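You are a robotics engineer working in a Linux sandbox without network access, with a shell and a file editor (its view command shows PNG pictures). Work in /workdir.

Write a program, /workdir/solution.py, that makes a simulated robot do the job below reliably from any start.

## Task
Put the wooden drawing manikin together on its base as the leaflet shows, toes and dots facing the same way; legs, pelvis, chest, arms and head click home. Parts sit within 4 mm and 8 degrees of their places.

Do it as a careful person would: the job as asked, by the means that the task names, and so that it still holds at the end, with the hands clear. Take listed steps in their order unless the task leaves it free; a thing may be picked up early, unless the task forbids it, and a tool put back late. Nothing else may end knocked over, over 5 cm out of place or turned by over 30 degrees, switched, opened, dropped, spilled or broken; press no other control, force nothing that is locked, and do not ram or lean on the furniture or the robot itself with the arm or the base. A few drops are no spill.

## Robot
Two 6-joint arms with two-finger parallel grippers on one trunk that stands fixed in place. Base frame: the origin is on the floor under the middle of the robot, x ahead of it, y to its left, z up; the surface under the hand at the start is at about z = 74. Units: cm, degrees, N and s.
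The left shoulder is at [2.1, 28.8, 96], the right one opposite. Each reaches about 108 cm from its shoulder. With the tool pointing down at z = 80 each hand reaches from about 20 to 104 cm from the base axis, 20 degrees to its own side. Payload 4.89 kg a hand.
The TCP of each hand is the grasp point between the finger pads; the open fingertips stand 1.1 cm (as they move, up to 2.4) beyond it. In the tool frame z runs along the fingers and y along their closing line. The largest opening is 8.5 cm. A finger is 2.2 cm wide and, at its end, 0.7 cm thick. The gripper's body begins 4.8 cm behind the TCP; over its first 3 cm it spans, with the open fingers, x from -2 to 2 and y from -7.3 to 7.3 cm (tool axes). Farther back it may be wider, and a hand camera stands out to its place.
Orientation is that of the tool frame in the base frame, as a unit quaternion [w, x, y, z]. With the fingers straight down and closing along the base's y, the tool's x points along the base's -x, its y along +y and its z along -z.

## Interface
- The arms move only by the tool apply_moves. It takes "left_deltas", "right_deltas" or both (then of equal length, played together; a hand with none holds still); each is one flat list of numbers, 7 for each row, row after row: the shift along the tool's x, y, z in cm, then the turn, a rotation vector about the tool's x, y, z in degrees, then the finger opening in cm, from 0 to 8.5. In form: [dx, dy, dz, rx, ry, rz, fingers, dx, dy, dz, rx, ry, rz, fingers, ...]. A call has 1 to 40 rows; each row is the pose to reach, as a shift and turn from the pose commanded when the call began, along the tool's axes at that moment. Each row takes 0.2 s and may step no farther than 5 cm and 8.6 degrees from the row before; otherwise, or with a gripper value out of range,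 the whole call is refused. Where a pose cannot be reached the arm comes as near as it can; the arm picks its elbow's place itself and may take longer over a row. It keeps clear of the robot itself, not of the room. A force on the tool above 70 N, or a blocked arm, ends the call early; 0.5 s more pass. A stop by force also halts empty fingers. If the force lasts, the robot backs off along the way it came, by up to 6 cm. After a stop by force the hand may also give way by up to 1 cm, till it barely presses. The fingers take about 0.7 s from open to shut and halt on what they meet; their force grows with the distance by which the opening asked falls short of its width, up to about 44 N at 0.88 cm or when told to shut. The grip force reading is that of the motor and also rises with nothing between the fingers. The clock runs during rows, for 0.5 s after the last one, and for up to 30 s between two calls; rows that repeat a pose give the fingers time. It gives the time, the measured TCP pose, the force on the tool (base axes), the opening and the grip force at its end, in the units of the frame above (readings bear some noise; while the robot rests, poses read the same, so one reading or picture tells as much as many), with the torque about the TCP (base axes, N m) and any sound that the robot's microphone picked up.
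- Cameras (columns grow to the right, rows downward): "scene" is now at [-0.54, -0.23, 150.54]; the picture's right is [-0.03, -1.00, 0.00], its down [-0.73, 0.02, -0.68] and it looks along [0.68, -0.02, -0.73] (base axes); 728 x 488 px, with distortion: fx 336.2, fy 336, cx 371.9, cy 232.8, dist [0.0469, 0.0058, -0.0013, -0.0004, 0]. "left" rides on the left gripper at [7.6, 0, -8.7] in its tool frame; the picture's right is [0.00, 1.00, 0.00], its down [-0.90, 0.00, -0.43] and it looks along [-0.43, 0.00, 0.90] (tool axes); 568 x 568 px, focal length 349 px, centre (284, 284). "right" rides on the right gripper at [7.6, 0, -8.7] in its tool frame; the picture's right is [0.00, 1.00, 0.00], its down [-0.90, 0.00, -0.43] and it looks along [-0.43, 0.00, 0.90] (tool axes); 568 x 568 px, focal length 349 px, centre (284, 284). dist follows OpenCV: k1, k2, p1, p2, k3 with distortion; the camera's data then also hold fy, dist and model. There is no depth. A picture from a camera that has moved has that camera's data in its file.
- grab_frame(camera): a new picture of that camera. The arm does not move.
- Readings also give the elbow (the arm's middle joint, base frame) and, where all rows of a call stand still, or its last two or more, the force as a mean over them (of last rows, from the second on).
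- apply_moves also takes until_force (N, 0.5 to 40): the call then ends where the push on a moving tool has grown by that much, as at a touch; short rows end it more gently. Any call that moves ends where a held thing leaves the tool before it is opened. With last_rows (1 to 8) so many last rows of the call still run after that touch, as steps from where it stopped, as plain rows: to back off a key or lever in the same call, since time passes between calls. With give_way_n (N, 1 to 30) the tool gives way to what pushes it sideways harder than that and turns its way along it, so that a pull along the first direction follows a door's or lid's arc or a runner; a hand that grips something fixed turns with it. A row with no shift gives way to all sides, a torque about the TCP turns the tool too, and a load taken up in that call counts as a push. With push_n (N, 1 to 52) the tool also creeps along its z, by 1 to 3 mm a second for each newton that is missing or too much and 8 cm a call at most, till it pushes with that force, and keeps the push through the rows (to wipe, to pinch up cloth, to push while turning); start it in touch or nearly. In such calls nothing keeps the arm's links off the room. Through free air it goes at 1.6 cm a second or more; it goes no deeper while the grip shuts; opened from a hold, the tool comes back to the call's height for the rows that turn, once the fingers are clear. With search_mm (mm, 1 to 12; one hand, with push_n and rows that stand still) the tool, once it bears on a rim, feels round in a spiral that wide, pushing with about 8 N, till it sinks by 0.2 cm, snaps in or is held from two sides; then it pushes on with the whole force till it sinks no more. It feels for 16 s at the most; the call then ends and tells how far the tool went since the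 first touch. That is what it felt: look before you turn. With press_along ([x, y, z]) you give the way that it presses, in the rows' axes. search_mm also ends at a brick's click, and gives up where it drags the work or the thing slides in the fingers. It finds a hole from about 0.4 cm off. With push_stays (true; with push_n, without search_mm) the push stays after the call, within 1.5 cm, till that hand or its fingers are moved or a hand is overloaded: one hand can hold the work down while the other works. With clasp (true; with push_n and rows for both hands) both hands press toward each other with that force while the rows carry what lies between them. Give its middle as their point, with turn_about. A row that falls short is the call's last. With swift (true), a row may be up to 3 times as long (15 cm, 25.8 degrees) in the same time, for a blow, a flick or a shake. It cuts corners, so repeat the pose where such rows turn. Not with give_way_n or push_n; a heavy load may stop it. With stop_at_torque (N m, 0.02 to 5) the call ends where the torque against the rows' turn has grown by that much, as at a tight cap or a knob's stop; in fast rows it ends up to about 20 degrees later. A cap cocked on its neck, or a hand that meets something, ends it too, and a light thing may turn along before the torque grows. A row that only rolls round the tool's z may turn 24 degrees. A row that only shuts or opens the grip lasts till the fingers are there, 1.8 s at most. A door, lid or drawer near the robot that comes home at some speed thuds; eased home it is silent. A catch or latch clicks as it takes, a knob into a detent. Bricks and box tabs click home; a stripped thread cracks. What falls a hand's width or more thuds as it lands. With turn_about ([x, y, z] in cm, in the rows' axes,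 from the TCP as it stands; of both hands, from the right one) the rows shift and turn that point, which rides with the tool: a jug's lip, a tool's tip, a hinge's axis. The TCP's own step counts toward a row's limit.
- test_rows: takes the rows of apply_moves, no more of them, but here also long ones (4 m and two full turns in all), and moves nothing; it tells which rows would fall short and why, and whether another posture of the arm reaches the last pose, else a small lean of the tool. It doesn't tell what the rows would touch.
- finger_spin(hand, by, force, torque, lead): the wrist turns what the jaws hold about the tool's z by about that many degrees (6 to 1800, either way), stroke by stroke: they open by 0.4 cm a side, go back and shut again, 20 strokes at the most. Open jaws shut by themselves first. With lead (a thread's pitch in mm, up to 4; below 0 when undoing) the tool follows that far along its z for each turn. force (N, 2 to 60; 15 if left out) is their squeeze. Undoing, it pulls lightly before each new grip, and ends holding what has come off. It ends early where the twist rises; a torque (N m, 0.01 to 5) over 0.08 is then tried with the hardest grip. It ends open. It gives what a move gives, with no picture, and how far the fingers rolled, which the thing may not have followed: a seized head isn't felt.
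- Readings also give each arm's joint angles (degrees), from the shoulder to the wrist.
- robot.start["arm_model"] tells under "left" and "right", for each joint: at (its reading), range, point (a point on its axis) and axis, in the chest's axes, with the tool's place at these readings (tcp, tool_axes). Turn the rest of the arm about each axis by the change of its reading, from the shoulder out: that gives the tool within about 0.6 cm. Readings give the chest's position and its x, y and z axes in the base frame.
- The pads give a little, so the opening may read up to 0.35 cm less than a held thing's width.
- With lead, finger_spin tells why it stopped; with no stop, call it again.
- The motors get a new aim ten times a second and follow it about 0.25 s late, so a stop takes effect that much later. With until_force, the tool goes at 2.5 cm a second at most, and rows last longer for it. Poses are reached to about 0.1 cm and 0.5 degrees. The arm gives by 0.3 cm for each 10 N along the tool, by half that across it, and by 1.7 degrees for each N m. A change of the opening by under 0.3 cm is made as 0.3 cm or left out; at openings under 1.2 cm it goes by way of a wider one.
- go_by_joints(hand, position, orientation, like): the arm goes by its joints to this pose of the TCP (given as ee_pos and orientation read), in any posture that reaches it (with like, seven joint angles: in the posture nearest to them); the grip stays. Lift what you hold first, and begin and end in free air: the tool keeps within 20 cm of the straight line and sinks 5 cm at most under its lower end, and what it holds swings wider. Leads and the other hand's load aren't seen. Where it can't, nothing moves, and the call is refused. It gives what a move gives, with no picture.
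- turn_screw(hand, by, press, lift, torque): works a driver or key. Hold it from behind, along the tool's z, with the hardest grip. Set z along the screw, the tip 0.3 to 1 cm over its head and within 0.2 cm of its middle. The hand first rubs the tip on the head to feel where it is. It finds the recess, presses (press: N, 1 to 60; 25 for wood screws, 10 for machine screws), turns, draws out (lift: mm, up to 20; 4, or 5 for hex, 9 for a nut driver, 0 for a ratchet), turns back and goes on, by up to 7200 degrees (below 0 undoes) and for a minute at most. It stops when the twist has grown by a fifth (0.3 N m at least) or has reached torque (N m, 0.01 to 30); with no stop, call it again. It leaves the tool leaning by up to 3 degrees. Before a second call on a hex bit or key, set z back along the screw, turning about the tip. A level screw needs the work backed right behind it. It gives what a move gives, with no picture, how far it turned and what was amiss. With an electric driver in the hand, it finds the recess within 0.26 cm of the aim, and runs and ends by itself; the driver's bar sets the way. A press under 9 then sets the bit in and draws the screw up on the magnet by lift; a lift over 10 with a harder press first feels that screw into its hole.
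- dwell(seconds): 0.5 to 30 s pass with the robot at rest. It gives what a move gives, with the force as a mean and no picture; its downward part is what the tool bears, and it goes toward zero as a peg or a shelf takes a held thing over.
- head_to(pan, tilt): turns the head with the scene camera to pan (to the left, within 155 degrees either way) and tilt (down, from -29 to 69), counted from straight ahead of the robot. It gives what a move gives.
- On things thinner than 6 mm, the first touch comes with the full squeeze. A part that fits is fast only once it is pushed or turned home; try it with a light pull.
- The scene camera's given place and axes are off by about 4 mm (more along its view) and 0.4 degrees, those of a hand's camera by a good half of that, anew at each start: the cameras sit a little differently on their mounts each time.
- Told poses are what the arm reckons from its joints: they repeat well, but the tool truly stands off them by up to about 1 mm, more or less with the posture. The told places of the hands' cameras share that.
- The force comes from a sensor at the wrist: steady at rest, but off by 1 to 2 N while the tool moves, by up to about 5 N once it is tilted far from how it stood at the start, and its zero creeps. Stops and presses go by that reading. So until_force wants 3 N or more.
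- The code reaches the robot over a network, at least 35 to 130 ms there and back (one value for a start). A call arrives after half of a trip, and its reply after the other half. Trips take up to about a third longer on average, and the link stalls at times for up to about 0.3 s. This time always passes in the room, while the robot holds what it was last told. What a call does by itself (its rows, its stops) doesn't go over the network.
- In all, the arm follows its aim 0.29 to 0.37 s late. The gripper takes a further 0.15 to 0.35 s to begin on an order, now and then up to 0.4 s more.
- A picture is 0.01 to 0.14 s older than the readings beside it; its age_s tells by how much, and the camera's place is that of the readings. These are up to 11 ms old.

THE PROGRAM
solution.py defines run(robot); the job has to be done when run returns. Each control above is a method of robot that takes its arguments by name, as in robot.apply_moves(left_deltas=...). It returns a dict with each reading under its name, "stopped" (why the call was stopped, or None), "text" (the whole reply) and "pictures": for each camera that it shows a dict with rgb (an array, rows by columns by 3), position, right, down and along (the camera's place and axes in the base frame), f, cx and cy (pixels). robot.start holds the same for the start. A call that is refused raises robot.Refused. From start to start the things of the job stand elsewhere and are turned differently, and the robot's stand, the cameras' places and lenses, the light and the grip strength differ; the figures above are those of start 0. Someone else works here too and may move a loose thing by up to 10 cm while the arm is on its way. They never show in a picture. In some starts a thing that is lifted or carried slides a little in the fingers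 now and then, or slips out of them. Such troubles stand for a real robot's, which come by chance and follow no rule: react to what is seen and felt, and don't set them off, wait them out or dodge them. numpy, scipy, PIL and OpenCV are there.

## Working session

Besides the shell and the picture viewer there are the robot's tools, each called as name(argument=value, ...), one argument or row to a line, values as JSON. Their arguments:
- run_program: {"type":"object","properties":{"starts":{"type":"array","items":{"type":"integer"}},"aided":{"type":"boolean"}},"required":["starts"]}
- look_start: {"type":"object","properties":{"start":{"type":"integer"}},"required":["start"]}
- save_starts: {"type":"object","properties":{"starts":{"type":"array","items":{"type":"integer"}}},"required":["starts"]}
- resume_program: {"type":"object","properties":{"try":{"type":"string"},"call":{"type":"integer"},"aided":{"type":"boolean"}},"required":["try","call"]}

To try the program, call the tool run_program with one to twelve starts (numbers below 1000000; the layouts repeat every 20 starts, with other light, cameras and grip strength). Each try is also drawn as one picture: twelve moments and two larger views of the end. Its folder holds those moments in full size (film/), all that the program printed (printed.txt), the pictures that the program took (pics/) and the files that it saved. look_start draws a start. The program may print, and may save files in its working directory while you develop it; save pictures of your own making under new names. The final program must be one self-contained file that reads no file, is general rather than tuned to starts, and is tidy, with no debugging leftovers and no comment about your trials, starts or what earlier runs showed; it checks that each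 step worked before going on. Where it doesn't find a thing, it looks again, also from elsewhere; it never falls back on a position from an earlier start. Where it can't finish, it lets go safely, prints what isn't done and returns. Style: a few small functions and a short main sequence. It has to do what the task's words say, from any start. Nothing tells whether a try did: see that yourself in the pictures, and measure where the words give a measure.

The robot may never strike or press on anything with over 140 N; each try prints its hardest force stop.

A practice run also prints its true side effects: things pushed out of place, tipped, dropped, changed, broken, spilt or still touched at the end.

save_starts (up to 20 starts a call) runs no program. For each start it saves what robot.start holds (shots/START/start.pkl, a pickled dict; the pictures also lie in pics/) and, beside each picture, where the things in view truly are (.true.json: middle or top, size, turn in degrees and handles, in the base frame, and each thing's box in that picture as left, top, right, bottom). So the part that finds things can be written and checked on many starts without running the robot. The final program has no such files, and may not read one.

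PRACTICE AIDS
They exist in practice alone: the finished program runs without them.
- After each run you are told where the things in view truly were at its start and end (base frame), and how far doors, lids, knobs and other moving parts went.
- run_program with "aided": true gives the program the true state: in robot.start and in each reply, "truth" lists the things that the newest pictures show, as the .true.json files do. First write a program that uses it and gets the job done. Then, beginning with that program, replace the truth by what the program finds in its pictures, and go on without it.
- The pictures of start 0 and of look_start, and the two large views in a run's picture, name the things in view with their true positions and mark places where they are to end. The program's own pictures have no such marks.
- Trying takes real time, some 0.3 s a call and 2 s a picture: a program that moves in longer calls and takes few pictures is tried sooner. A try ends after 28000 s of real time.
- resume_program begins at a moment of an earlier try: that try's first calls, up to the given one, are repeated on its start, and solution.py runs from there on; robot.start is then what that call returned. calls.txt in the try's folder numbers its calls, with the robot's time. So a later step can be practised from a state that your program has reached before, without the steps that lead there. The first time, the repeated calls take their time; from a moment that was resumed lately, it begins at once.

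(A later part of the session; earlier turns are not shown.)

```bash
cd /workdir && ls && ls src dev && wc -l src/* && cat dev/mk.sh && cat src/00_head.py src/10_parts.py
```

```text
__pycache__
dev
pics
runs
shots
solution.py
src
start0
dev:
common.py
dbg.py
drop.py
e1.py
e2.py
e3.py
e4.py
e5.py
fake.py
kin.py
layouts.py
lib0.py
lib1.py
log.py
mk.sh
mont.py
ms.py
offs.py
resume.py
shape.pkl
shape2.pkl
shapefit.py
shapefit2.py
sub.py
sum.py
t1.py
t10.py
t11.py
t12.py
t13.py
t2.py
t3.py
t4.py
t5.py
t6.py
t7.py
t8.py
t9.py
x1.py
zoom.py

src:
00_head.py
10_parts.py
20_arms.py
30_vision.py
40_rig.py
50_find.py
60_plan.py
70_steps.py
   82 src/00_head.py
  122 src/10_parts.py
   71 src/20_arms.py
  175 src/30_vision.py
  172 src/40_rig.py
  112 src/50_find.py
  125 src/60_plan.py
  470 src/70_steps.py
 1329 total
#!/bin/bash
cd /workdir; cat src/*.py "$@" > solution.py; python3 -m py_compile solution.py
"""Puts the wooden drawing manikin together on its base.

Every part has a small model, whose outline is fitted to the pictures of the hand cameras.
One hand stands a part up over its place, both cameras line it up, and it is pressed home.
Lengths are in cm, angles in degrees, and poses are 4 x 4 matrices in the robot's base frame.
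"""
from collections import Counter, namedtuple
from contextlib import suppress
from copy import copy
from functools import cache
from itertools import chain, product, takewhile

import cv2
import numpy as np
from numpy.linalg import inv, norm
from scipy.spatial import Delaunay, cKDTree
from scipy.spatial.distance import cdist
from scipy.spatial.transform import Rotation

X, Y, UP = np.eye(3)
TABLE = 74.0
SIDE = {"left": 1, "right": -1}
OTHER = {"left": "right", "right": "left"}


class Trouble(Exception):
    """A step did not work out."""


class Dropped(Trouble):
    """A part has left the fingers."""


# ---------------------------------------------------------------- poses

def unit(v):
    return np.asarray(v, float) / norm(v)


def pose(axes, origin):
    T = np.eye(4)
    T[:3, :3], T[:3, 3] = axes, origin
    return T


def shift(v):
    return pose(np.eye(3), v)


def twist(v):
    """The pose of a shift and a rotation vector in radians."""
    return pose(Rotation.from_rotvec(v[3:]).as_matrix(), v[:3])


def untwist(T):
    return np.r_[T[:3, 3], Rotation.from_matrix(T[:3, :3]).as_rotvec()]


def turn(axis, angle):
    return twist(np.r_[0, 0, 0, unit(axis) * np.radians(angle)])


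def apply(T, points):
    return np.asarray(points, float) @ T[:3, :3].T + T[:3, 3]


def apart(A, B):
    """The distance and the angle between two poses."""
    v = untwist(inv(A) @ B)
    return np.array([norm(v[:3]), np.degrees(norm(v[3:]))])


def heading(v):
    return np.degrees(np.arctan2(v[1], v[0]))


def frame(y, z, origin):
    """The pose with this z axis and a y axis as near to the given one as can be."""
    x = unit(np.cross(y, z))
    return pose(np.c_[x, np.cross(unit(z), x), unit(z)], origin)


# ---------------------------------------------------------------- the parts
# A part's axes are those of the finished figure: x to its left, y to its back, z up.

WOOD, STAINED, STEEL, HOLE, FINGER, NOTHING = range(6)
FACETS = 36


def lathe(*rings, power=2, facets=FACETS):
    """The corners of rings (z, radius) or (z, x radius, y radius) round the z axis."""
    a = np.arange(facets) * 2 * np.pi / facets
    c, s = (np.sign(v) * np.abs(v) ** (2 / power) for v in (np.cos(a), np.sin(a)))
    return np.vstack([np.c_[ring[1] * c, ring[-1] * s, np.full(facets, ring[0])] for ring in rings])


def block(*levels):
    """The corners of rectangles (z, half width, y from, y to, bevel)."""
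    return np.array([[s * x, y, z] for z, w, a, b, c in levels for s in (1, -1)
                     for x, y in ((w - c, a), (w, a + c), (w, b - c), (w - c, b))])


def ball(centre, r):
    return lathe(*[(r * np.sin(a), r * np.cos(a)) for a in np.linspace(-1.45, 1.45, 13)]) + centre


def limb(a, b, ra, rb, gap):
    length = norm(b - a)
    rings = (gap, .89 * ra), (gap + .32, ra), (length - gap - .32, rb), (length - gap, .89 * rb)
    return apply(frame(Y, b - a, a), lathe(*rings))


def leg(knee, hip):
    ankle, knee, hip = np.array([[0, 0, 1.92], knee, hip])
    foot = block((0, .78, -3.01, .85, .31), (.1, .86, -3.09, .93, .31), (.71, .86, -3.09, .93, .31),
                 (1.52, .6, -.9, .73, .3))
    cap = lathe((-.6, .73), (-.3, .91), (.28, .9), (.6, .72)) + hip
    pin = lathe((.6, .24), (1.33, .24), (1.5, .15)) + hip
    wood = (foot, ball(ankle, .63), limb(ankle, knee, .66, .96, .6), ball(knee, .81),
            limb(knee, hip, .89, 1.17, .69), cap)
    return [(WOOD, piece) for piece in wood] + [(STEEL, pin)]


def arm(side, elbow, wrist):
    shoulder, elbow, wrist = np.array([[0, 0, 0], elbow, wrist])
    tenon = block((.6, .37, -.56, .56, .09), (2.17, .37, -.56, .56, .09), (2.26, .28, -.47, .47, 0))
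    palm = lathe((.28, .6, .32), (.58, .75, .4), (2.07, .54, .29), (2.41, .37, .2))
    wood = (tenon[:, [2, 0, 1]] * [-side, 1, 1], ball(shoulder, .91), limb(shoulder, elbow, .84, .69, .56),
            ball(elbow, .67), limb(elbow, wrist, .73, .53, .55), ball(wrist, .49),
            apply(frame(Y, [.05, 0, side], wrist), palm))
    return [(WOOD, piece) for piece in wood]


Grip = namedtuple("Grip", "point grain width")


class Part:
    """A rigid part, made of convex pieces (stuff, corners).

    rests: the directions that may point up when it lies on the table.
    place: its origin, and yaw: its turn, in the base's axes when it is home; joint: where it meets the parts that bear it.
    entry: how far above its place it first meets them; snug: how far above it a proper fit may begin to bind.
    grip: the point where it is held, its long direction and its thickness there.
    slopes: the slopes of the hand with which it can be put on, best first.
    """

    def __init__(self, name, pieces, rests, place=(0, 0, 0), entry=0, grip=None, slopes=(), joint=(0, 0, 0),
                 is_round=False, snug=.32, yaw=0):
        self.name, self.pieces, self.place = name, pieces, shift(place) @ turn(UP, yaw)
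        self.entry, self.snug = entry, snug
        self.grip, self.slopes, self.joint, self.is_round = grip, slopes, shift(joint), is_round
        skin = np.vstack([p + t * (np.roll(p, FACETS if len(p) > FACETS else 3, 0) - p)
                          for _, p in pieces for t in np.arange(0, 1, .125)])
        self.skin = skin[np.unique(np.round(skin / .35), axis=0, return_index=True)[1]]
        self.middle = (skin.min(0) + skin.max(0)) / 2
        self.top = skin[skin[:, 2] > skin[:, 2].max() - .01].mean(0)
        self.radius = norm(skin - self.middle, axis=1).max()
        self.rests = []
        for up in rests:
            T = inv(frame([1, 1, 1], up, self.middle))
            self.rests.append(shift(-UP * apply(T, skin)[:, 2].min()) @ T)


BASE = Part("base", [(STAINED, lathe((0, 6.37), (1.42, 6.37), (1.8, 6.01), facets=96)),
                     (HOLE, block((1.8, .88, -2.11, 1.93, 0)) + 1.5 * X),
                     (HOLE, block((1.8, .88, -4.71, -.67, 0)) - 1.5 * X)], [UP])
POCKET_GRIPS = [Grip((4.37, 0, 1.8), Y, 4), Grip((-4.33, -2.3, 1.8), Y, 3.9)]
STRAIGHT_LEG = Part("straight leg", leg([-.05, 0, 7.91], [-.1, 0, 14.2]), [[-1, 0, .016], [1, 0, .03], [0, -1, .02]],
                    (1.5, .95, 1.2), .6, Grip((-.08, 0, 11.3), UP, 2.2), (45, 55, 35))
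BENT_LEG = Part("bent leg", leg([.05, -.5, 8.11], [.1, 2.59, 14.2]), [[-1, 0, .03], [1, 0, .016], [0, -1, .18]],
                (-1.5, -1.6, 1.2), .6, Grip((.03, -.33, 6), (0, -.5, 6.19), 1.85), (45, 35, 55), yaw=1.3)
SECOND_GRIPS = {STRAIGHT_LEG: Grip((-.03, 0, 5.8), UP, 1.8), BENT_LEG: Grip((.07, .7, 10.5), (0, 3.09, 6.09), 2.1)}
PELVIS = Part("pelvis", [(WOOD, lathe((0, 2.31, 1.43), (.45, 2.69, 1.67), (1.4, 2.62, 1.62), (2.81, 1.96, 1.22), power=2.5)),
                         (STEEL, lathe((2.81, .52), (4.67, .52))),
                         (STEEL, block((4.67, .32, -.32, .32, .06), (5.66, .32, -.32, .32, .06), (5.72, .26, -.26, .26, 0))),
                         (HOLE, lathe((0, .29)) + 1.4 * X), (HOLE, lathe((0, .29)) - 1.4 * X)],
              [[0, 1, -.29], [0, -1, -.29], [0, 1, -.05], [0, -1, -.05], UP],
              (0, 1, 16), .9, Grip((0, 0, .85), UP, 5.35), (35, 25, 45))
WAIST = Part("waist ball", [(WOOD, lathe((0, 1.17), (.44, 1.42), (.95, 1.51), (1.46, 1.42), (1.9, 1.17))),
                            (HOLE, lathe((1.9, .56))), (HOLE, lathe((0, .56)))], [UP, Y],
             (0, 1, 18.8), 2.9, Grip((0, 0, .95), UP, 3.0), (50, 60, 40), is_round=True)
CHEST = Part("chest", [(WOOD, lathe((0, 1.81, 1.13), (2.81, 2.73, 1.69), (4.88, 2.84, 1.78), (5.61, 2.29, 1.44), power=2.5)),
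                       (WOOD, lathe((5.61, .73), (6.4, .66))), (STEEL, lathe((6.4, .28), (7.17, .28), (7.31, .18))),
                       (HOLE, block((0, .36, -.36, .36, 0)))],
             [[0, 1, .086], [0, -1, .086], UP, [1, 0, .05]], (0, 1, 20.7), 1.0, Grip((0, 0, 3.8), UP, 5.6), (45, 35, 55, 25))
STRAIGHT_ARM = Part("straight arm", arm(-1, [-1.09, 0, -5.08], [-1.11, 0, -9.38]), [[0, -1, .03], [0, 1, .03]],
                    (-3.94, .97, 25.43), 1.45, Grip((-.88, 0, -4.1), (1.09, 0, 5.08), 1.45), (5, -5), 1.7 * X)
BENT_ARM = Part("bent arm", arm(1, [4.83, 0, .44], [5.92, 0, 4.56]), [[-.02, -1, -.06], [-.02, 1, -.06]],
                (3.94, .97, 25.43), 1.45, Grip((1.2, 0, .11), (4.83, 0, .44), 1.7), (0,), -1.7 * X)
HEAD = Part("head", [(WOOD, lathe((0, .96), (1.23, 1.4), (2.59, 1.49), (3.45, 1.15), (3.71, .92), (3.97, .32))),
                     (HOLE, lathe((0, .3)))], [[0, 1, .07], UP], (0, 1, 27.1), .9, Grip((0, 0, 2.1), UP, 2.95),
            (45, 35, 55, 25), is_round=True, snug=.78)
DOTS = {PELVIS: (0, -1.66, 1.24), CHEST: (0, -1.72, 3.45)}
ORDER = [STRAIGHT_LEG, BENT_LEG, PELVIS, WAIST, CHEST, BENT_ARM, STRAIGHT_ARM, HEAD]


@cache
def figure_of(count):
    """The base with so many parts on it, as one rigid thing."""
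    pieces = [(stuff, np.maximum(apply(part.place, points), [-np.inf, -np.inf, 1.8]))
              for part in ORDER[:count] for stuff, points in part.pieces if stuff != HOLE]
    return Part("figure", BASE.pieces[:1] + BASE.pieces[1 + count:] + pieces, [UP]) if count else BASE
```

```bash
cd /workdir && cat src/60_plan.py
```

```text
# ---------------------------------------------------------------- choosing grips and spots

HOVER = 1.2
FACING = -112
Way = namedtuple("Way", "hand hold spin")


def holds(at, grip, floor):
    """Tool poses, in a part's axes, that grip it where it lies with the fingertips just clear of the floor."""
    point, grain = apply(at, grip.point), at[:3, :3] @ unit(grip.grain)
    line = heading(at[:3, 0]) if abs(grain[2]) > .7 else heading(grain) + 90
    height = point[2] - floor - .2
    for lean, spin in product(sorted(range(-70, 71, 5), key=abs), (90, -90)):
        axes = turn(UP, line + spin) @ turn(Y, lean) @ frame(Y, -UP, 0)
        sin, cos = abs(axes[2, 0]), abs(axes[2, 2])
        from_side = min(1.1, height / (2 * sin + 1e-6))
        from_tip = min(1.5, (height - from_side * sin) / cos)
        on_pad = [np.sign(axes[2, 0]) * (from_side - 1.1), 0, fingertip(grip.width) - from_tip]
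        yield inv(at) @ shift(point) @ axes @ inv(shift(on_pad))


def part_holds(part, at):
    """The grips on a loose part, the steepest first. If it is high enough, it may be lying on the base."""
    floors = [TABLE, TABLE + 2] if apply(at, part.grip.point)[2] > TABLE + 2.3 else [TABLE]
    spins = [turn(UP, spin) for spin in range(0, 180, 30 if part.is_round and abs(at[2, 2]) > .7 else 180)]
    found = [spin @ hold for floor, spin in product(floors, spins) for hold in holds(at @ spin, part.grip, floor)]
    return sorted(found, key=lambda hold: (at @ hold)[2, 2])


def base_holds():
    """Tool poses, in the base's axes, with one finger in a pocket and the other, a little lower, on the rim."""
    for roll, grip in product((8, 13), POCKET_GRIPS):
        side = np.sign(grip.point[0])
        wall = shift([2.38 * side, 0, 1.25])
        for hold in holds(np.eye(4), grip, 1.08):
            yield wall @ turn(Y, roll * side) @ inv(wall) @ hold


def can_work(hand, gap, tool, opening, way_out):
    """Whether the hand fits at a pose, and can leave it by this shift."""
    stops = [joints_for(hand, T, 5) for T in (tool, shift(way_out) @ tool)]
    return all(q is not None for q in stops) and all(gap(q, hand_balls(opening)) > .25 for q in stops)


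def ways_home(rig, part, at):
    """The ways in which a part that rests as in this pose can be put on the figure, best first."""
    rooms, width, options = {hand: rig.room(hand, part) for hand in SIDE}, part.grip.width, []
    home, spins = rig.base @ part.place, [turn(UP, spin) for spin in range(0, 360, 60 if part.is_round else 360)]
    for hold, spin, hand in product(part_holds(part, at), spins, SIDE):
        tool = home @ spin @ hold
        misses = np.abs(np.subtract(part.slopes, np.degrees(np.arctan2(-tool[2, 2], norm(tool[:2, 2])))))
        camera_sees_figure = hold[0 if part is BENT_ARM else 2, 0] < -.3
        if (misses.min() < 5 and camera_sees_figure and SIDE[hand] * tool[1, 2] < .5
                and can_work(hand, rooms[hand], tool, width, (part.entry + HOVER) * UP)
                and can_work(hand, rooms[hand], tool, width, -4 * tool[:3, 2])):
            cost = misses.argmin() + misses.min() / 50 + (at @ hold)[2, 2] + SIDE[hand] * tool[1, 2] / 2
            options.append((cost, Way(hand, hold, spin)))
    return [way for _, way in sorted(options, key=lambda option: option[0])]


def reach_test(rig, part, berth=3):
    """A function that tells which of some ways can be taken with the part lying at a given pose."""
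    rooms = {hand: rig.room(hand, part, berth=berth) for hand in SIDE}

    def reachable(ways, at, width=part.grip.width):
        return (way for way in ways if can_work(way.hand, rooms[way.hand], at @ way.hold, width + 2, 5 * UP))
    return reachable


def foresee(rig, part):
    """A copy of the rig in which things stand as they will when it is this part's turn."""
    later = copy(rig)
    later.done = ORDER.index(part)
    later.loose = {p: at for p, at in rig.loose.items() if p in ORDER[later.done:]}
    return later


def free_spots(rig, part, at, keep_clear=()):
    """Poses on the table to which a part could be moved, the roomiest and nearest first."""
    things = [(p, T) for p, T in rig.things().items() if p is not part] + list(keep_clear)
    others = cKDTree(np.vstack([apply(T, p.skin[::5])[:, :2] for p, T in things]))
    foot = np.r_[apply(at, part.middle)[:2], apply(at, part.skin)[:, 2].min()]
    spots = []
    for x, y, spin in product(range(56, 90, 3), range(-42, 43, 3), range(-180, 180, 30)):
        new = shift([x, y, TABLE]) @ turn(UP, spin) @ shift(-foot) @ at
        skin = apply(new, part.skin[::13])[:, :2]
        room = others.query(skin)[0].min() if np.all(rig.work_area.find_simplex(skin) >= 0) else 0
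        if room > 2:
            spots.append((norm([x, y] - foot[:2]) / 20 + abs(spin) / 180 - min(room, 6), new))
    return [new for _, new in sorted(spots, key=lambda spot: spot[0])]


def base_track(start, goal):
    """Poses along which the base is slid to its goal and then turned."""
    way, angle = (goal - start)[:3, 3] * [1, 1, 0], heading((inv(start) @ goal)[:3, 0])
    return ([shift(way * share) @ start for share in np.linspace(0, 1, int(norm(way)) + 2)]
            + [shift(way) @ start @ turn(UP, a) for a in np.linspace(0, angle, int(abs(angle) / 5) + 2)])


def in_the_way(rig, goal):
    """The loose parts that the base would come near on its way to the goal."""
    track = cKDTree([T[:2, 3] for T in base_track(rig.base, goal)])
    return [part for part, at in rig.loose.items() if track.query(apply(at, part.skin[::3])[:, :2])[0].min() < 9]


def base_goal(rig):
    """A pose of the base at which both hands can work on the figure, with the fewest parts in the way."""
    def cost(goal):
        x, y = goal[:2, 3]
        near_edge = sum(rig.work_area.find_simplex([[x - 2, y], [x - 5, y]]) < 0)
        return 40 * near_edge + 10 * len(in_the_way(rig, goal)) + norm([x - 73, (y - 3) / 2])
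    return min((shift([x, y, TABLE]) @ turn(UP, FACING + 90) for x in range(64, 80) for y in range(-3, 15)), key=cost)


def meetings(rig, part, giver, taker):
    """Poses in the air over the table at which a part can pass from one hand to the other."""
    gap = rig.room(giver.hand, part)
    for z, y, x, yaw in product((7, 13, 20), (18, -18, 26, -26, 0), (76, 70), (65, 50, 115)):
        at = shift([x, y * SIDE[taker.hand], TABLE + z]) @ turn(UP, yaw * SIDE[giver.hand])
        if can_work(giver.hand, gap, at @ giver.hold, 8.5, 8 * at[:3, 0]):
            beside = rig.room(taker.hand, part, joints_for(giver.hand, at @ giver.hold))
            if can_work(taker.hand, beside, at @ taker.hold, 8.5, -9 * at[:3, 0]):
                yield at
```

```bash
cd /workdir && cat src/70_steps.py
```

```text
# ---------------------------------------------------------------- looking over the table

SWEEPS = [[(68, 33, 0, 88), (68, 8, 0, 88), (86, 10, 0, 72), (82, 36, 0, 72)],  # x, y, bearing and dip, for the left hand
          [(68, 54, 30, 80), (66, 16, -70, 70), (80, 0, -70, 65), (90, 24, -30, 72)],
          [(85, 55, 20, 65), (74, 25, 60, 80), (66, 0, 0, 60), (95, 5, 0, 60)]]


def most_certain(sightings, least):
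    """The poses of the parts, from the best of the sightings that don't contradict each other."""
    found = {}
    for certainty, body in sorted(sightings, key=lambda sighting: -sighting[0]):
        middle = apply(body.at, body.part.middle)
        if certainty > least and all(norm(middle - apply(at, p.middle)) > 2.5 for p, at in found.items()):
            found.setdefault(body.part, body.at)
    return found


def map_leaflets(views):
    """Points that fill the room over and behind the white sheets in these views."""
    cells = np.array(list(product(range(70, 135, 2), range(-70, 110, 2), [TABLE])))
    votes = 0
    for view in views:
        pixels = view.pixels(cells)
        seen = view.inside(pixels) & ~pick_out(cover(view, view.fingers, grow=5), pixels)
        votes = votes + seen * (pick_out(paper_mask(view), pixels) - .4)
    return np.vstack([cells[votes > .5] + [h / 4, 0, h] for h in range(0, 30, 2)])


def sweep(rig, stops):
    views = []
    for hand, (x, y, bearing, dip) in product(SIDE, stops):
        rig.park(OTHER[hand])
        with suppress(Trouble):
            bearings = ALL_ROUND + bearing * SIDE[hand]
            views.append(rig.view_of(hand, [x, y * SIDE[hand], TABLE], (42, 50), bearings, (dip, dip - 15)))
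    return views


def survey(rig):
    """Looks over the table, from more and more places, till it has seen the base and all loose parts."""
    views, bases, parts = [], [], []
    for stops in SWEEPS:
        new = sweep(rig, stops)
        views += new
        bases += [sighting for view in new for sighting in sight_base(view, rig.done)]
        rig.base = most_certain(bases, .5).get(figure_of(rig.done), rig.base)
        parts += [sighting for view in new for sighting in sight_parts(view, rig.done, rig.base)]
        rig.loose = most_certain(parts, .45)
        debug("survey", new, [Body(p, at, FIXED) for p, at in rig.things().items()])
        if most_certain(bases, .5) and len(most_certain(parts, .6)) + rig.done == len(ORDER):
            break
    if not most_certain(bases, .5):
        raise Trouble("the base was not seen")
    if rig.work_area is None:
        rig.leaflets = map_leaflets(views)
        rig.work_area = Delaunay(np.vstack([apply(at, part.skin[::9])[:, :2] for part, at in rig.things().items()]))


def close_views(rig, part):
    """Two views of a loose part from close by: from above, and aslant."""
    at = rig.loose[part]
    target = apply(at, part.middle)
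    faces = [heading(side * at[:3, 1]) for side in (1, -1) if part in DOTS and abs(at[2, 1]) < .5]
    for hand in sorted(SIDE, key=lambda h: -SIDE[h] * target[1]):
        rig.park(OTHER[hand])
        with suppress(Trouble):
            first = rig.view_of(hand, target, (25, 32, 42), ALL_ROUND, (82, 70, 58))
            aside = heading(first.camera[:3, 2]) - SIDE[hand] * np.array([60, -60, 90, -90, 120, -120, 30, -30])
            return [first, rig.view_of(hand, target, (25, 32, 42), [*faces, *aside], (62, 50))]
    raise Trouble("no camera can get close")


def examine(rig, part):
    """Makes sure from close by which way a loose part lies, and where."""
    if part not in rig.loose:
        raise Trouble(f"the {part.name} has not been seen")
    views = close_views(rig, part)
    sightings = [s for view in views for s in sight_parts(view, rig.done, rig.base)]
    bodies = [Body(part, body.at, (1, 1, .5, 5, 5, 15)) for _, body in sightings if body.part is part]
    for body in bodies:
        fit([body, rig.figure()], views)
    debug("examine", views, bodies)
    best = max(bodies, key=lambda body: body.match, default=None)
    if best is None or best.match < .6:
        raise Trouble(f"the {part.name} is not where it was")
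    rig.loose.update({**most_certain(sightings, .8), part: right_way_round(part, best.at, views)})


# ---------------------------------------------------------------- handling loose parts

SLIDES = np.array([shift([x, 0, z]) for x, z in product(np.arange(-1.8, 1.9, .15), repeat=2)])
SLIPS = np.vstack([SLIDES @ turn(Y, angle) for angle in np.arange(-24, 25, 1.2)])


def track_held(rig, hand, views, figure_spread=FIXED):
    """Finds how the held part sits in the fingers, and returns its pose and the figure as they are seen."""
    (part, in_hand), tool = rig.held[hand], rig.tool(hand)

    def fitted(motion):
        bodies = [Body(part, motion @ tool @ in_hand, HELD), rig.figure(figure_spread)]
        fit(bodies, views, (10, 6, 4, 3, 2, 2))
        return bodies

    tries = [fitted(np.eye(4))]
    if tries[0][0].match < .75:
        tries += map(fitted, search(Body(part, tool @ in_hand, HELD), tries[0][1:], views, tool @ SLIPS @ inv(tool)))
    held, figure = max(tries, key=lambda bodies: bodies[0].match)
    debug("held", views, [held, figure], inv(tool) @ held.at @ inv(in_hand))
    if held.match < .4:
        raise Trouble(f"the {part.name} has shifted in the fingers")
    rig.held[hand] = part, inv(tool) @ held.at
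    return held.at, figure


def take(rig, hand, part, at):
    rig.set_fingers(hand, 0)
    if rig.opening(hand) < 1:
        raise Trouble(f"the fingers missed the {part.name}")
    rig.held[hand] = part, inv(rig.tool(hand)) @ at


def pick_up(rig, part, way, width):
    """Takes a loose part by the planned grip, after a last look from just above it."""
    hand = way.hand
    rig.park(OTHER[hand])
    rig.set_fingers(hand, width + 2)
    rig.travel(hand, shift(4 * UP) @ rig.loose[part] @ way.hold)
    body, view = Body(part, rig.loose[part], (1, 1, .05, 1, 1, 10)), rig.look(hand)
    fit([body, rig.figure()], [view])
    debug("before grip", [view], [body])
    if body.match < .55:
        raise Trouble(f"the {part.name} is not where it was")
    rig.loose[part] = body.at
    tool = body.at @ way.hold
    rig.glide(hand, shift(3.5 * UP) @ tool)
    if not rig.glide(hand, tool, step=.5, until_force=5):
        if rig.tool(hand)[2, 3] > tool[2, 3] + .4:
            raise Trouble(f"the fingers met something beside the {part.name}")
        rig.nudge(hand, .3 * UP)
    take(rig, hand, part, body.at)
    say(rig, hand, "gripped")
    rig.lay[part] = rig.loose.pop(part)
    rig.nudge(hand, 5 * UP, step=.7)
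    track_held(rig, hand, [rig.look(hand)])


def put_down(rig, hand, at):
    part, in_hand = rig.held[hand]
    rig.travel(hand, shift(3 * UP) @ at @ inv(in_hand))
    rig.nudge(hand, -3.1 * UP, step=.3, until_force=3)
    rig.loose[rig.held.pop(hand)[0]] = rig.tool(hand) @ in_hand
    rig.set_fingers(hand, rig.opening(hand) + 2)
    rig.nudge(hand, 5 * UP)


def move_aside(rig, part, is_good=None, keep_clear=()):
    """Moves a loose part to a free spot, to one that passes the test if there is any."""
    at, reachable = rig.loose[part], reach_test(rig, part)
    hands = sorted(SIDE, key=lambda hand: -SIDE[hand] * at[1, 3])
    ways = [Way(hand, hold, None) for hold in part_holds(part, at) for hand in hands]
    ways = list(reachable(ways, at)) or list(reach_test(rig, part, berth=0)(ways, at))
    spots = free_spots(rig, part, at, keep_clear) if ways else []
    for new in chain(filter(is_good, spots) if is_good else [], spots):
        for way in reachable(ways, new):
            pick_up(rig, part, way, part.grip.width)
            put_down(rig, way.hand, new)
            return


def lay_ready(rig, part):
    """Moves a loose part if, when its turn comes, it can't be gripped as it must be to go on."""
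    later = foresee(rig, part)
    reachable = reach_test(later, part)
    if not any(reachable(ways_home(later, part, rig.loose[part]), rig.loose[part])):
        examine(rig, part)
        best = ways_home(later, part, rig.loose[part])[:4]
        move_aside(rig, part, lambda new: any(reachable(best, new, part.grip.width + 1)))


def hand_over(rig, part, giver, taker, meeting):
    """Picks up a leg that lies on the wrong side, and takes it from its far side with the other hand."""
    pick_up(rig, part, giver, SECOND_GRIPS[part].width)
    rig.travel(giver.hand, meeting @ inv(rig.held[giver.hand][1]))
    at, _ = track_held(rig, giver.hand, [rig.look(giver.hand)])
    rig.set_fingers(taker.hand, part.grip.width + 2.5)
    rig.travel(taker.hand, at @ shift(-9 * X) @ taker.hold)
    at, _ = track_held(rig, giver.hand, [rig.look(taker.hand)])
    if not rig.glide(taker.hand, at @ taker.hold, step=.5, until_force=5):
        rig.nudge(taker.hand, -8 * at[:3, 0])
        raise Trouble("the hands touched")
    take(rig, taker.hand, part, at)
    say(rig, taker.hand, "took")
    del rig.held[giver.hand]
    rig.lay[part] = shift([*at[:2, 3], TABLE]) @ part.rests[0]
    rig.set_fingers(giver.hand, SECOND_GRIPS[part].width + 2.5)
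    rig.nudge(giver.hand, 8 * at[:3, 0])
    rig.park(giver.hand)
    track_held(rig, taker.hand, [rig.look(taker.hand)])


def fetch(rig, part):
    """Gets a part into a hand by a grip with which it can be put on, and returns that way."""
    for _ in range(3):
        examine(rig, part)
        at, reachable = rig.loose[part], reach_test(rig, part)
        if part in SECOND_GRIPS and at[2, 0] > .5:
            grip = SECOND_GRIPS[part]
            givers = reachable([Way(hand, hold, None) for hold in holds(at, grip, TABLE) for hand in SIDE], at, grip.width)
            for giver, taker in product(givers, ways_home(rig, part, shift(TABLE * UP) @ part.rests[0])):
                for meeting in meetings(rig, part, giver, taker) if giver.hand != taker.hand else []:
                    hand_over(rig, part, giver, taker, meeting)
                    return taker
            move_aside(rig, part)
        else:
            for way in reachable(ways_home(rig, part, at), at):
                pick_up(rig, part, way, part.grip.width)
                return way
            lay_ready(rig, part)
    raise Trouble(f"no grip was found for the {part.name}")


# ---------------------------------------------------------------- the base

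def slide_base(rig, goal):
    """Slides and turns the base toward the goal, as far as one grip allows."""
    track, rooms = base_track(rig.base, goal), {hand: rig.room(hand, BASE) for hand in SIDE}

    def stroke(way):
        return len(list(takewhile(lambda T: can_work(way.hand, rooms[way.hand], T @ way.hold, 5, 4 * UP), track)))

    way = max((Way(hand, hold, None) for hold in base_holds() for hand in SIDE), key=lambda w: stroke(w) * -w.hold[2, 2])
    hand, count = way.hand, stroke(way)
    if count < 2:
        raise Trouble("the base is out of reach")
    rig.park(OTHER[hand])
    rig.set_fingers(hand, 5)
    rig.travel(hand, shift(4 * UP) @ track[0] @ way.hold)
    at = check_base(rig, hand)
    rig.glide(hand, shift(2 * UP) @ at @ way.hold)
    if not rig.nudge(hand, -2 * UP, step=.3, until_force=4):
        rig.nudge(hand, .2 * UP)
    rig.set_fingers(hand, 3.5)
    say(rig, hand, "base gripped")
    if rig.opening(hand) > 3.7:
        rig.play(hand, [T @ way.hold for T in base_track(at, goal)[:count]], until_force=15)
    rig.base = rig.tool(hand) @ inv(way.hold)
    rig.set_fingers(hand, 5)
    rig.nudge(hand, 4 * UP, step=.7)
    check_base(rig, hand)


def check_base(rig, hand):
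    x, y = rig.base[:2, 3]
    base = Body(BASE, shift([x, y, TABLE]) @ turn(UP, heading(rig.base[:3, 0])), (1, 1, .02, .01, .01, 10))
    view = rig.look(hand)
    fit([base], [view], mount_spread=.15)
    debug("base", [view], [base])
    if base.match < .5:
        raise Trouble("the base is not where it was")
    rig.base = base.at
    return base.at


def place_base(rig):
    """Brings the base to where both hands can work on the figure, after clearing its way."""
    goal = base_goal(rig)
    for part in in_the_way(rig, goal):
        examine(rig, part)
        move_aside(rig, part, keep_clear=[(BASE, T) for T in base_track(rig.base, goal)])
    for _ in range(5):
        if np.all(apart(rig.base, goal) < [1.5, 3]):
            return
        slide_base(rig, goal)
    raise Trouble("the base did not follow the hand")


def calibrate(rig):
    """Measures how the hands' cameras sit on their mounts, from views round the base."""
    for hand in SIDE:
        rig.park(OTHER[hand])
        views = [rig.view_of(hand, rig.base[:3, 3] + UP, (17, 21, 26), ALL_ROUND + bearing * SIDE[hand], (dip, dip + 12))
                 for bearing, dip in ((70, 70), (0, 85), (-55, 32), (-150, 45))]
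        base = Body(BASE, rig.base, (.5, .5, .3, .01, .01, 5))
        error = fit([base], views, mount_spread=.25)
        debug("calibrate", views, [base], error)
        if base.match < .7:
            raise Trouble("the base is not where it was")
        rig.mount_error[hand], rig.base = rig.mount_error[hand] @ error, base.at


# ---------------------------------------------------------------- putting a part on

def watch(rig, hand, angle, dip):
    """Turns the other hand's camera on the held part's joint, at about this angle to the hand that holds it."""
    part = rig.held[hand][0]
    joint = (rig.base @ part.place @ part.joint)[:3, 3] + part.entry * UP
    across = np.outer(sorted(range(150, 49, -20), key=lambda a: abs(a - angle)), [SIDE[hand], -SIDE[hand]]).ravel()
    dips = sorted(range(48, 17, -10), key=lambda d: abs(d - dip))
    rig.view_of(OTHER[hand], joint, (22, 26, 32), heading(rig.tool(hand)[:3, 2]) + across, dips)


def line_up(rig, way, aside):
    """Brings the held part just over its joint, by what both cameras show."""
    part = rig.held[way.hand][0]
    for spread in [SETTLED] + [FIXED] * 5:
        at, figure = track_held(rig, way.hand, [rig.look(hand) for hand in SIDE], spread)
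        if figure.match < .35:
            raise Trouble("the figure is not where it was")
        if spread is SETTLED:
            rig.base = figure.at
        goal = shift((part.entry + .3) * UP) @ rig.base @ part.place @ shift(aside) @ way.spin
        miss = apart(goal @ part.joint, at @ part.joint)
        print("   off", tw(inv(goal @ part.joint) @ at @ part.joint))
        tool = goal @ inv(rig.held[way.hand][1])
        if rig.room(way.hand)(joints_for(way.hand, shift(-part.entry * UP) @ tool), hand_balls(part.grip.width)) < 0:
            raise Trouble(f"the {part.name} sits badly in the fingers")
        if miss[0] > .3:
            rig.glide(way.hand, shift(.5 * UP) @ tool, step=.3)
        if np.any(miss > [.05, .7]):
            rig.glide(way.hand, tool, step=.3)
        if np.all(miss < [.15, 1.5]):
            return
    raise Trouble(f"the {part.name} could not be lined up")


def lower(rig, hand):
    """Lowers the held part till it touches, and returns how far above its place it then is."""
    part, in_hand = rig.held[hand]

    def height():
        return ((rig.tool(hand) @ in_hand - rig.base @ part.place) @ part.joint)[2, 3]

    rig.nudge(hand, -(height() + .3) * UP, step=.1, until_force=4.5)
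    say(rig, hand, f"touch h={height():.2f}")
    return height()


def wiggle(rig, hand):
    """Turns and shifts the held part a little to and fro, under a light push."""
    part, in_hand = rig.held[hand]
    joint = shift((rig.tool(hand) @ in_hand @ part.joint)[:3, 3])
    sways = [shift([.1 * np.sin(2 * a), .1 * np.sin(3 * a), -.1]) @ turn(UP, 3.5 * np.sin(a))
             for a in np.linspace(0, 2 * np.pi, 21)]
    rig.play(hand, [joint @ sway @ inv(joint) @ rig.tool(hand) for sway in sways], until_force=9)


def lower_in(rig, way):
    """Gets the held part into its joint; if it stays on the rim, it is lifted, seen from elsewhere and tried anew."""
    hand, part, hover = way.hand, rig.held[way.hand][0], rig.tool(way.hand)
    for aside, viewpoint in zip((0 * X, 0 * X, -Y, Y, X, -X), [(90, 28), (130, 48), (50, 38)] * 2):
        watch(rig, hand, *viewpoint)
        line_up(rig, way, .12 * aside)
        unladen = rig.force(hand)
        if lower(rig, hand) < part.snug:
            return
        wiggle(rig, hand)
        if (height := lower(rig, hand)) < part.snug:
            return
        rig.nudge(hand, (part.entry + .5 - height) * UP, step=.2)
        print("   lifted", rig.force(hand) - unladen)
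        if (unladen - rig.force(hand))[2] > 2.5:  # the figure hangs on it, so it is in after all
            lower(rig, hand)
            return
        rig.nudge(hand, (HOVER - .5) * UP, step=.3)
        rig.glide(hand, hover, step=.5)
    raise Trouble(f"the {part.name} does not go in")


def press(rig, hand, depth):
    """Presses down step by step and gives way sideways, till it clicks, the push is firm or the hand is so much lower."""
    unladen, floor = rig.force(hand), rig.tool(hand)[2, 3] - depth
    for _ in range(40):
        push = rig.force(hand) - unladen
        if "snap" in rig.heard or push[2] > 30 or rig.tool(hand)[2, 3] < floor:
            break
        rig.nudge(hand, push * [.015, .015, 0] - .17 * UP)
    say(rig, hand, f"press {push[2]:.0f} dz={rig.tool(hand)[2, 3] - floor - depth:.2f}")
    rig.nudge(hand, push * [.015, .015, .042], step=.3)


def press_on_top(rig, hand, part):
    """Presses a part that sits loosely in its joint with the tips of the shut fingers."""
    top = apply(rig.base @ part.place, part.top)
    rig.set_fingers(hand, 0)
    rig.park(OTHER[hand])
    rig.travel(hand, frame(Y, -UP, top + (fingertip(0) + 1.8) * UP))
    if not rig.nudge(hand, -2.3 * UP, step=.15, until_force=4):
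        press(rig, hand, 1)
    rig.nudge(hand, 3 * UP, step=.5)


def is_seated(rig, part):
    """Whether the hands' cameras show the part in its joint."""
    body, figure = Body(part, rig.base @ part.place, HELD), Body(figure_of(ORDER.index(part)), rig.base, STANDING)
    views = [rig.look(hand) for hand in SIDE]
    fit([body, figure], views, (12, 8, 5, 3, 2, 2))
    debug("left", views, [body, figure])
    print("   sits", tw(inv(figure.at @ part.place) @ body.at), tw(figure.at))
    if figure.match > .5:
        rig.base = figure.at
    return body.match > .45 and np.all(apart(figure.at @ part.place, body.at) < [part.snug + .1, 10])


def put_on(rig, part):
    """Fetches a part, stands it over its place, presses it home and lets go."""
    way, outward = fetch(rig, part), np.sign(part.place[0, 3])
    hand, hover = way.hand, rig.base @ part.place @ shift([1.5 * outward, 0, part.entry + HOVER])
    rig.travel(hand, hover @ way.spin @ inv(rig.held[hand][1]))
    rig.heard = ""
    with suppress(Dropped):  # from here it may well fall into its joint
        lower_in(rig, way)
        if part is not WAIST and part.name not in SKIP_PRESS:
            press(rig, hand, 3.8 if outward else .6)  # sliding down a limb, the fingers come to a thicker piece
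        del rig.held[hand]
    rig.set_fingers(hand, max(rig.opening(hand), part.grip.width) + .7)
    rig.nudge(hand, -4 * rig.tool(hand)[:3, 2], step=.6)
    if not is_seated(rig, part) and "snap" not in rig.heard:
        raise Trouble(f"the {part.name} is not in its place")
    rig.done += 1
    if part is not WAIST and "snap" not in rig.heard:
        rig.faults.append(f"the {part.name} did not click home")
        if not outward:
            press_on_top(rig, hand, part)
        if "snap" in rig.heard:
            rig.faults.pop()
    rig.park(OTHER[hand])


# ---------------------------------------------------------------- the job

def free_hands(rig):
    """Lays down what the hands hold, and takes them out of the way, as far as they can move."""
    for hand in sorted(SIDE, key=lambda h: h in rig.held) * 2:
        with suppress(Trouble):
            if hand in rig.held:
                part, in_hand = rig.held[hand]
                reachable, ways = reach_test(rig, part), [Way(hand, inv(in_hand), None)]
                spots = (at for at in free_spots(rig, part, rig.lay[part]) if any(reachable(ways, shift(1.5 * UP) @ at)))
                put_down(rig, hand, next(spots, rig.lay[part]))
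            rig.park(hand)


def build(rig):
    """Puts on the parts that are still loose, in the leaflet's order."""
    if not rig.done:
        place_base(rig)
        calibrate(rig)
    for part in ORDER[rig.done:]:
        checkpoint(rig, part.name)
        if part is PELVIS:  # the hands can still reach across the figure
            for later in list(rig.loose):
                lay_ready(rig, later)
        put_on(rig, part)


def run(robot):
    rig, setbacks = Rig(robot), Counter()
    while rig.done < len(ORDER) and setbacks[rig.done] < 5 and not rig.held:
        try:
            if setbacks or not restore(rig):
                survey(rig)
            build(rig)
        except Trouble as trouble:
            print("Trouble:", trouble)
            setbacks[rig.done] += 1
        free_hands(rig)
    faults = rig.faults + [f"the {part.name} is not on" for part in ORDER[rig.done:]]
    print("Not done: " + "; ".join(faults) if faults else "The manikin is together.")
```

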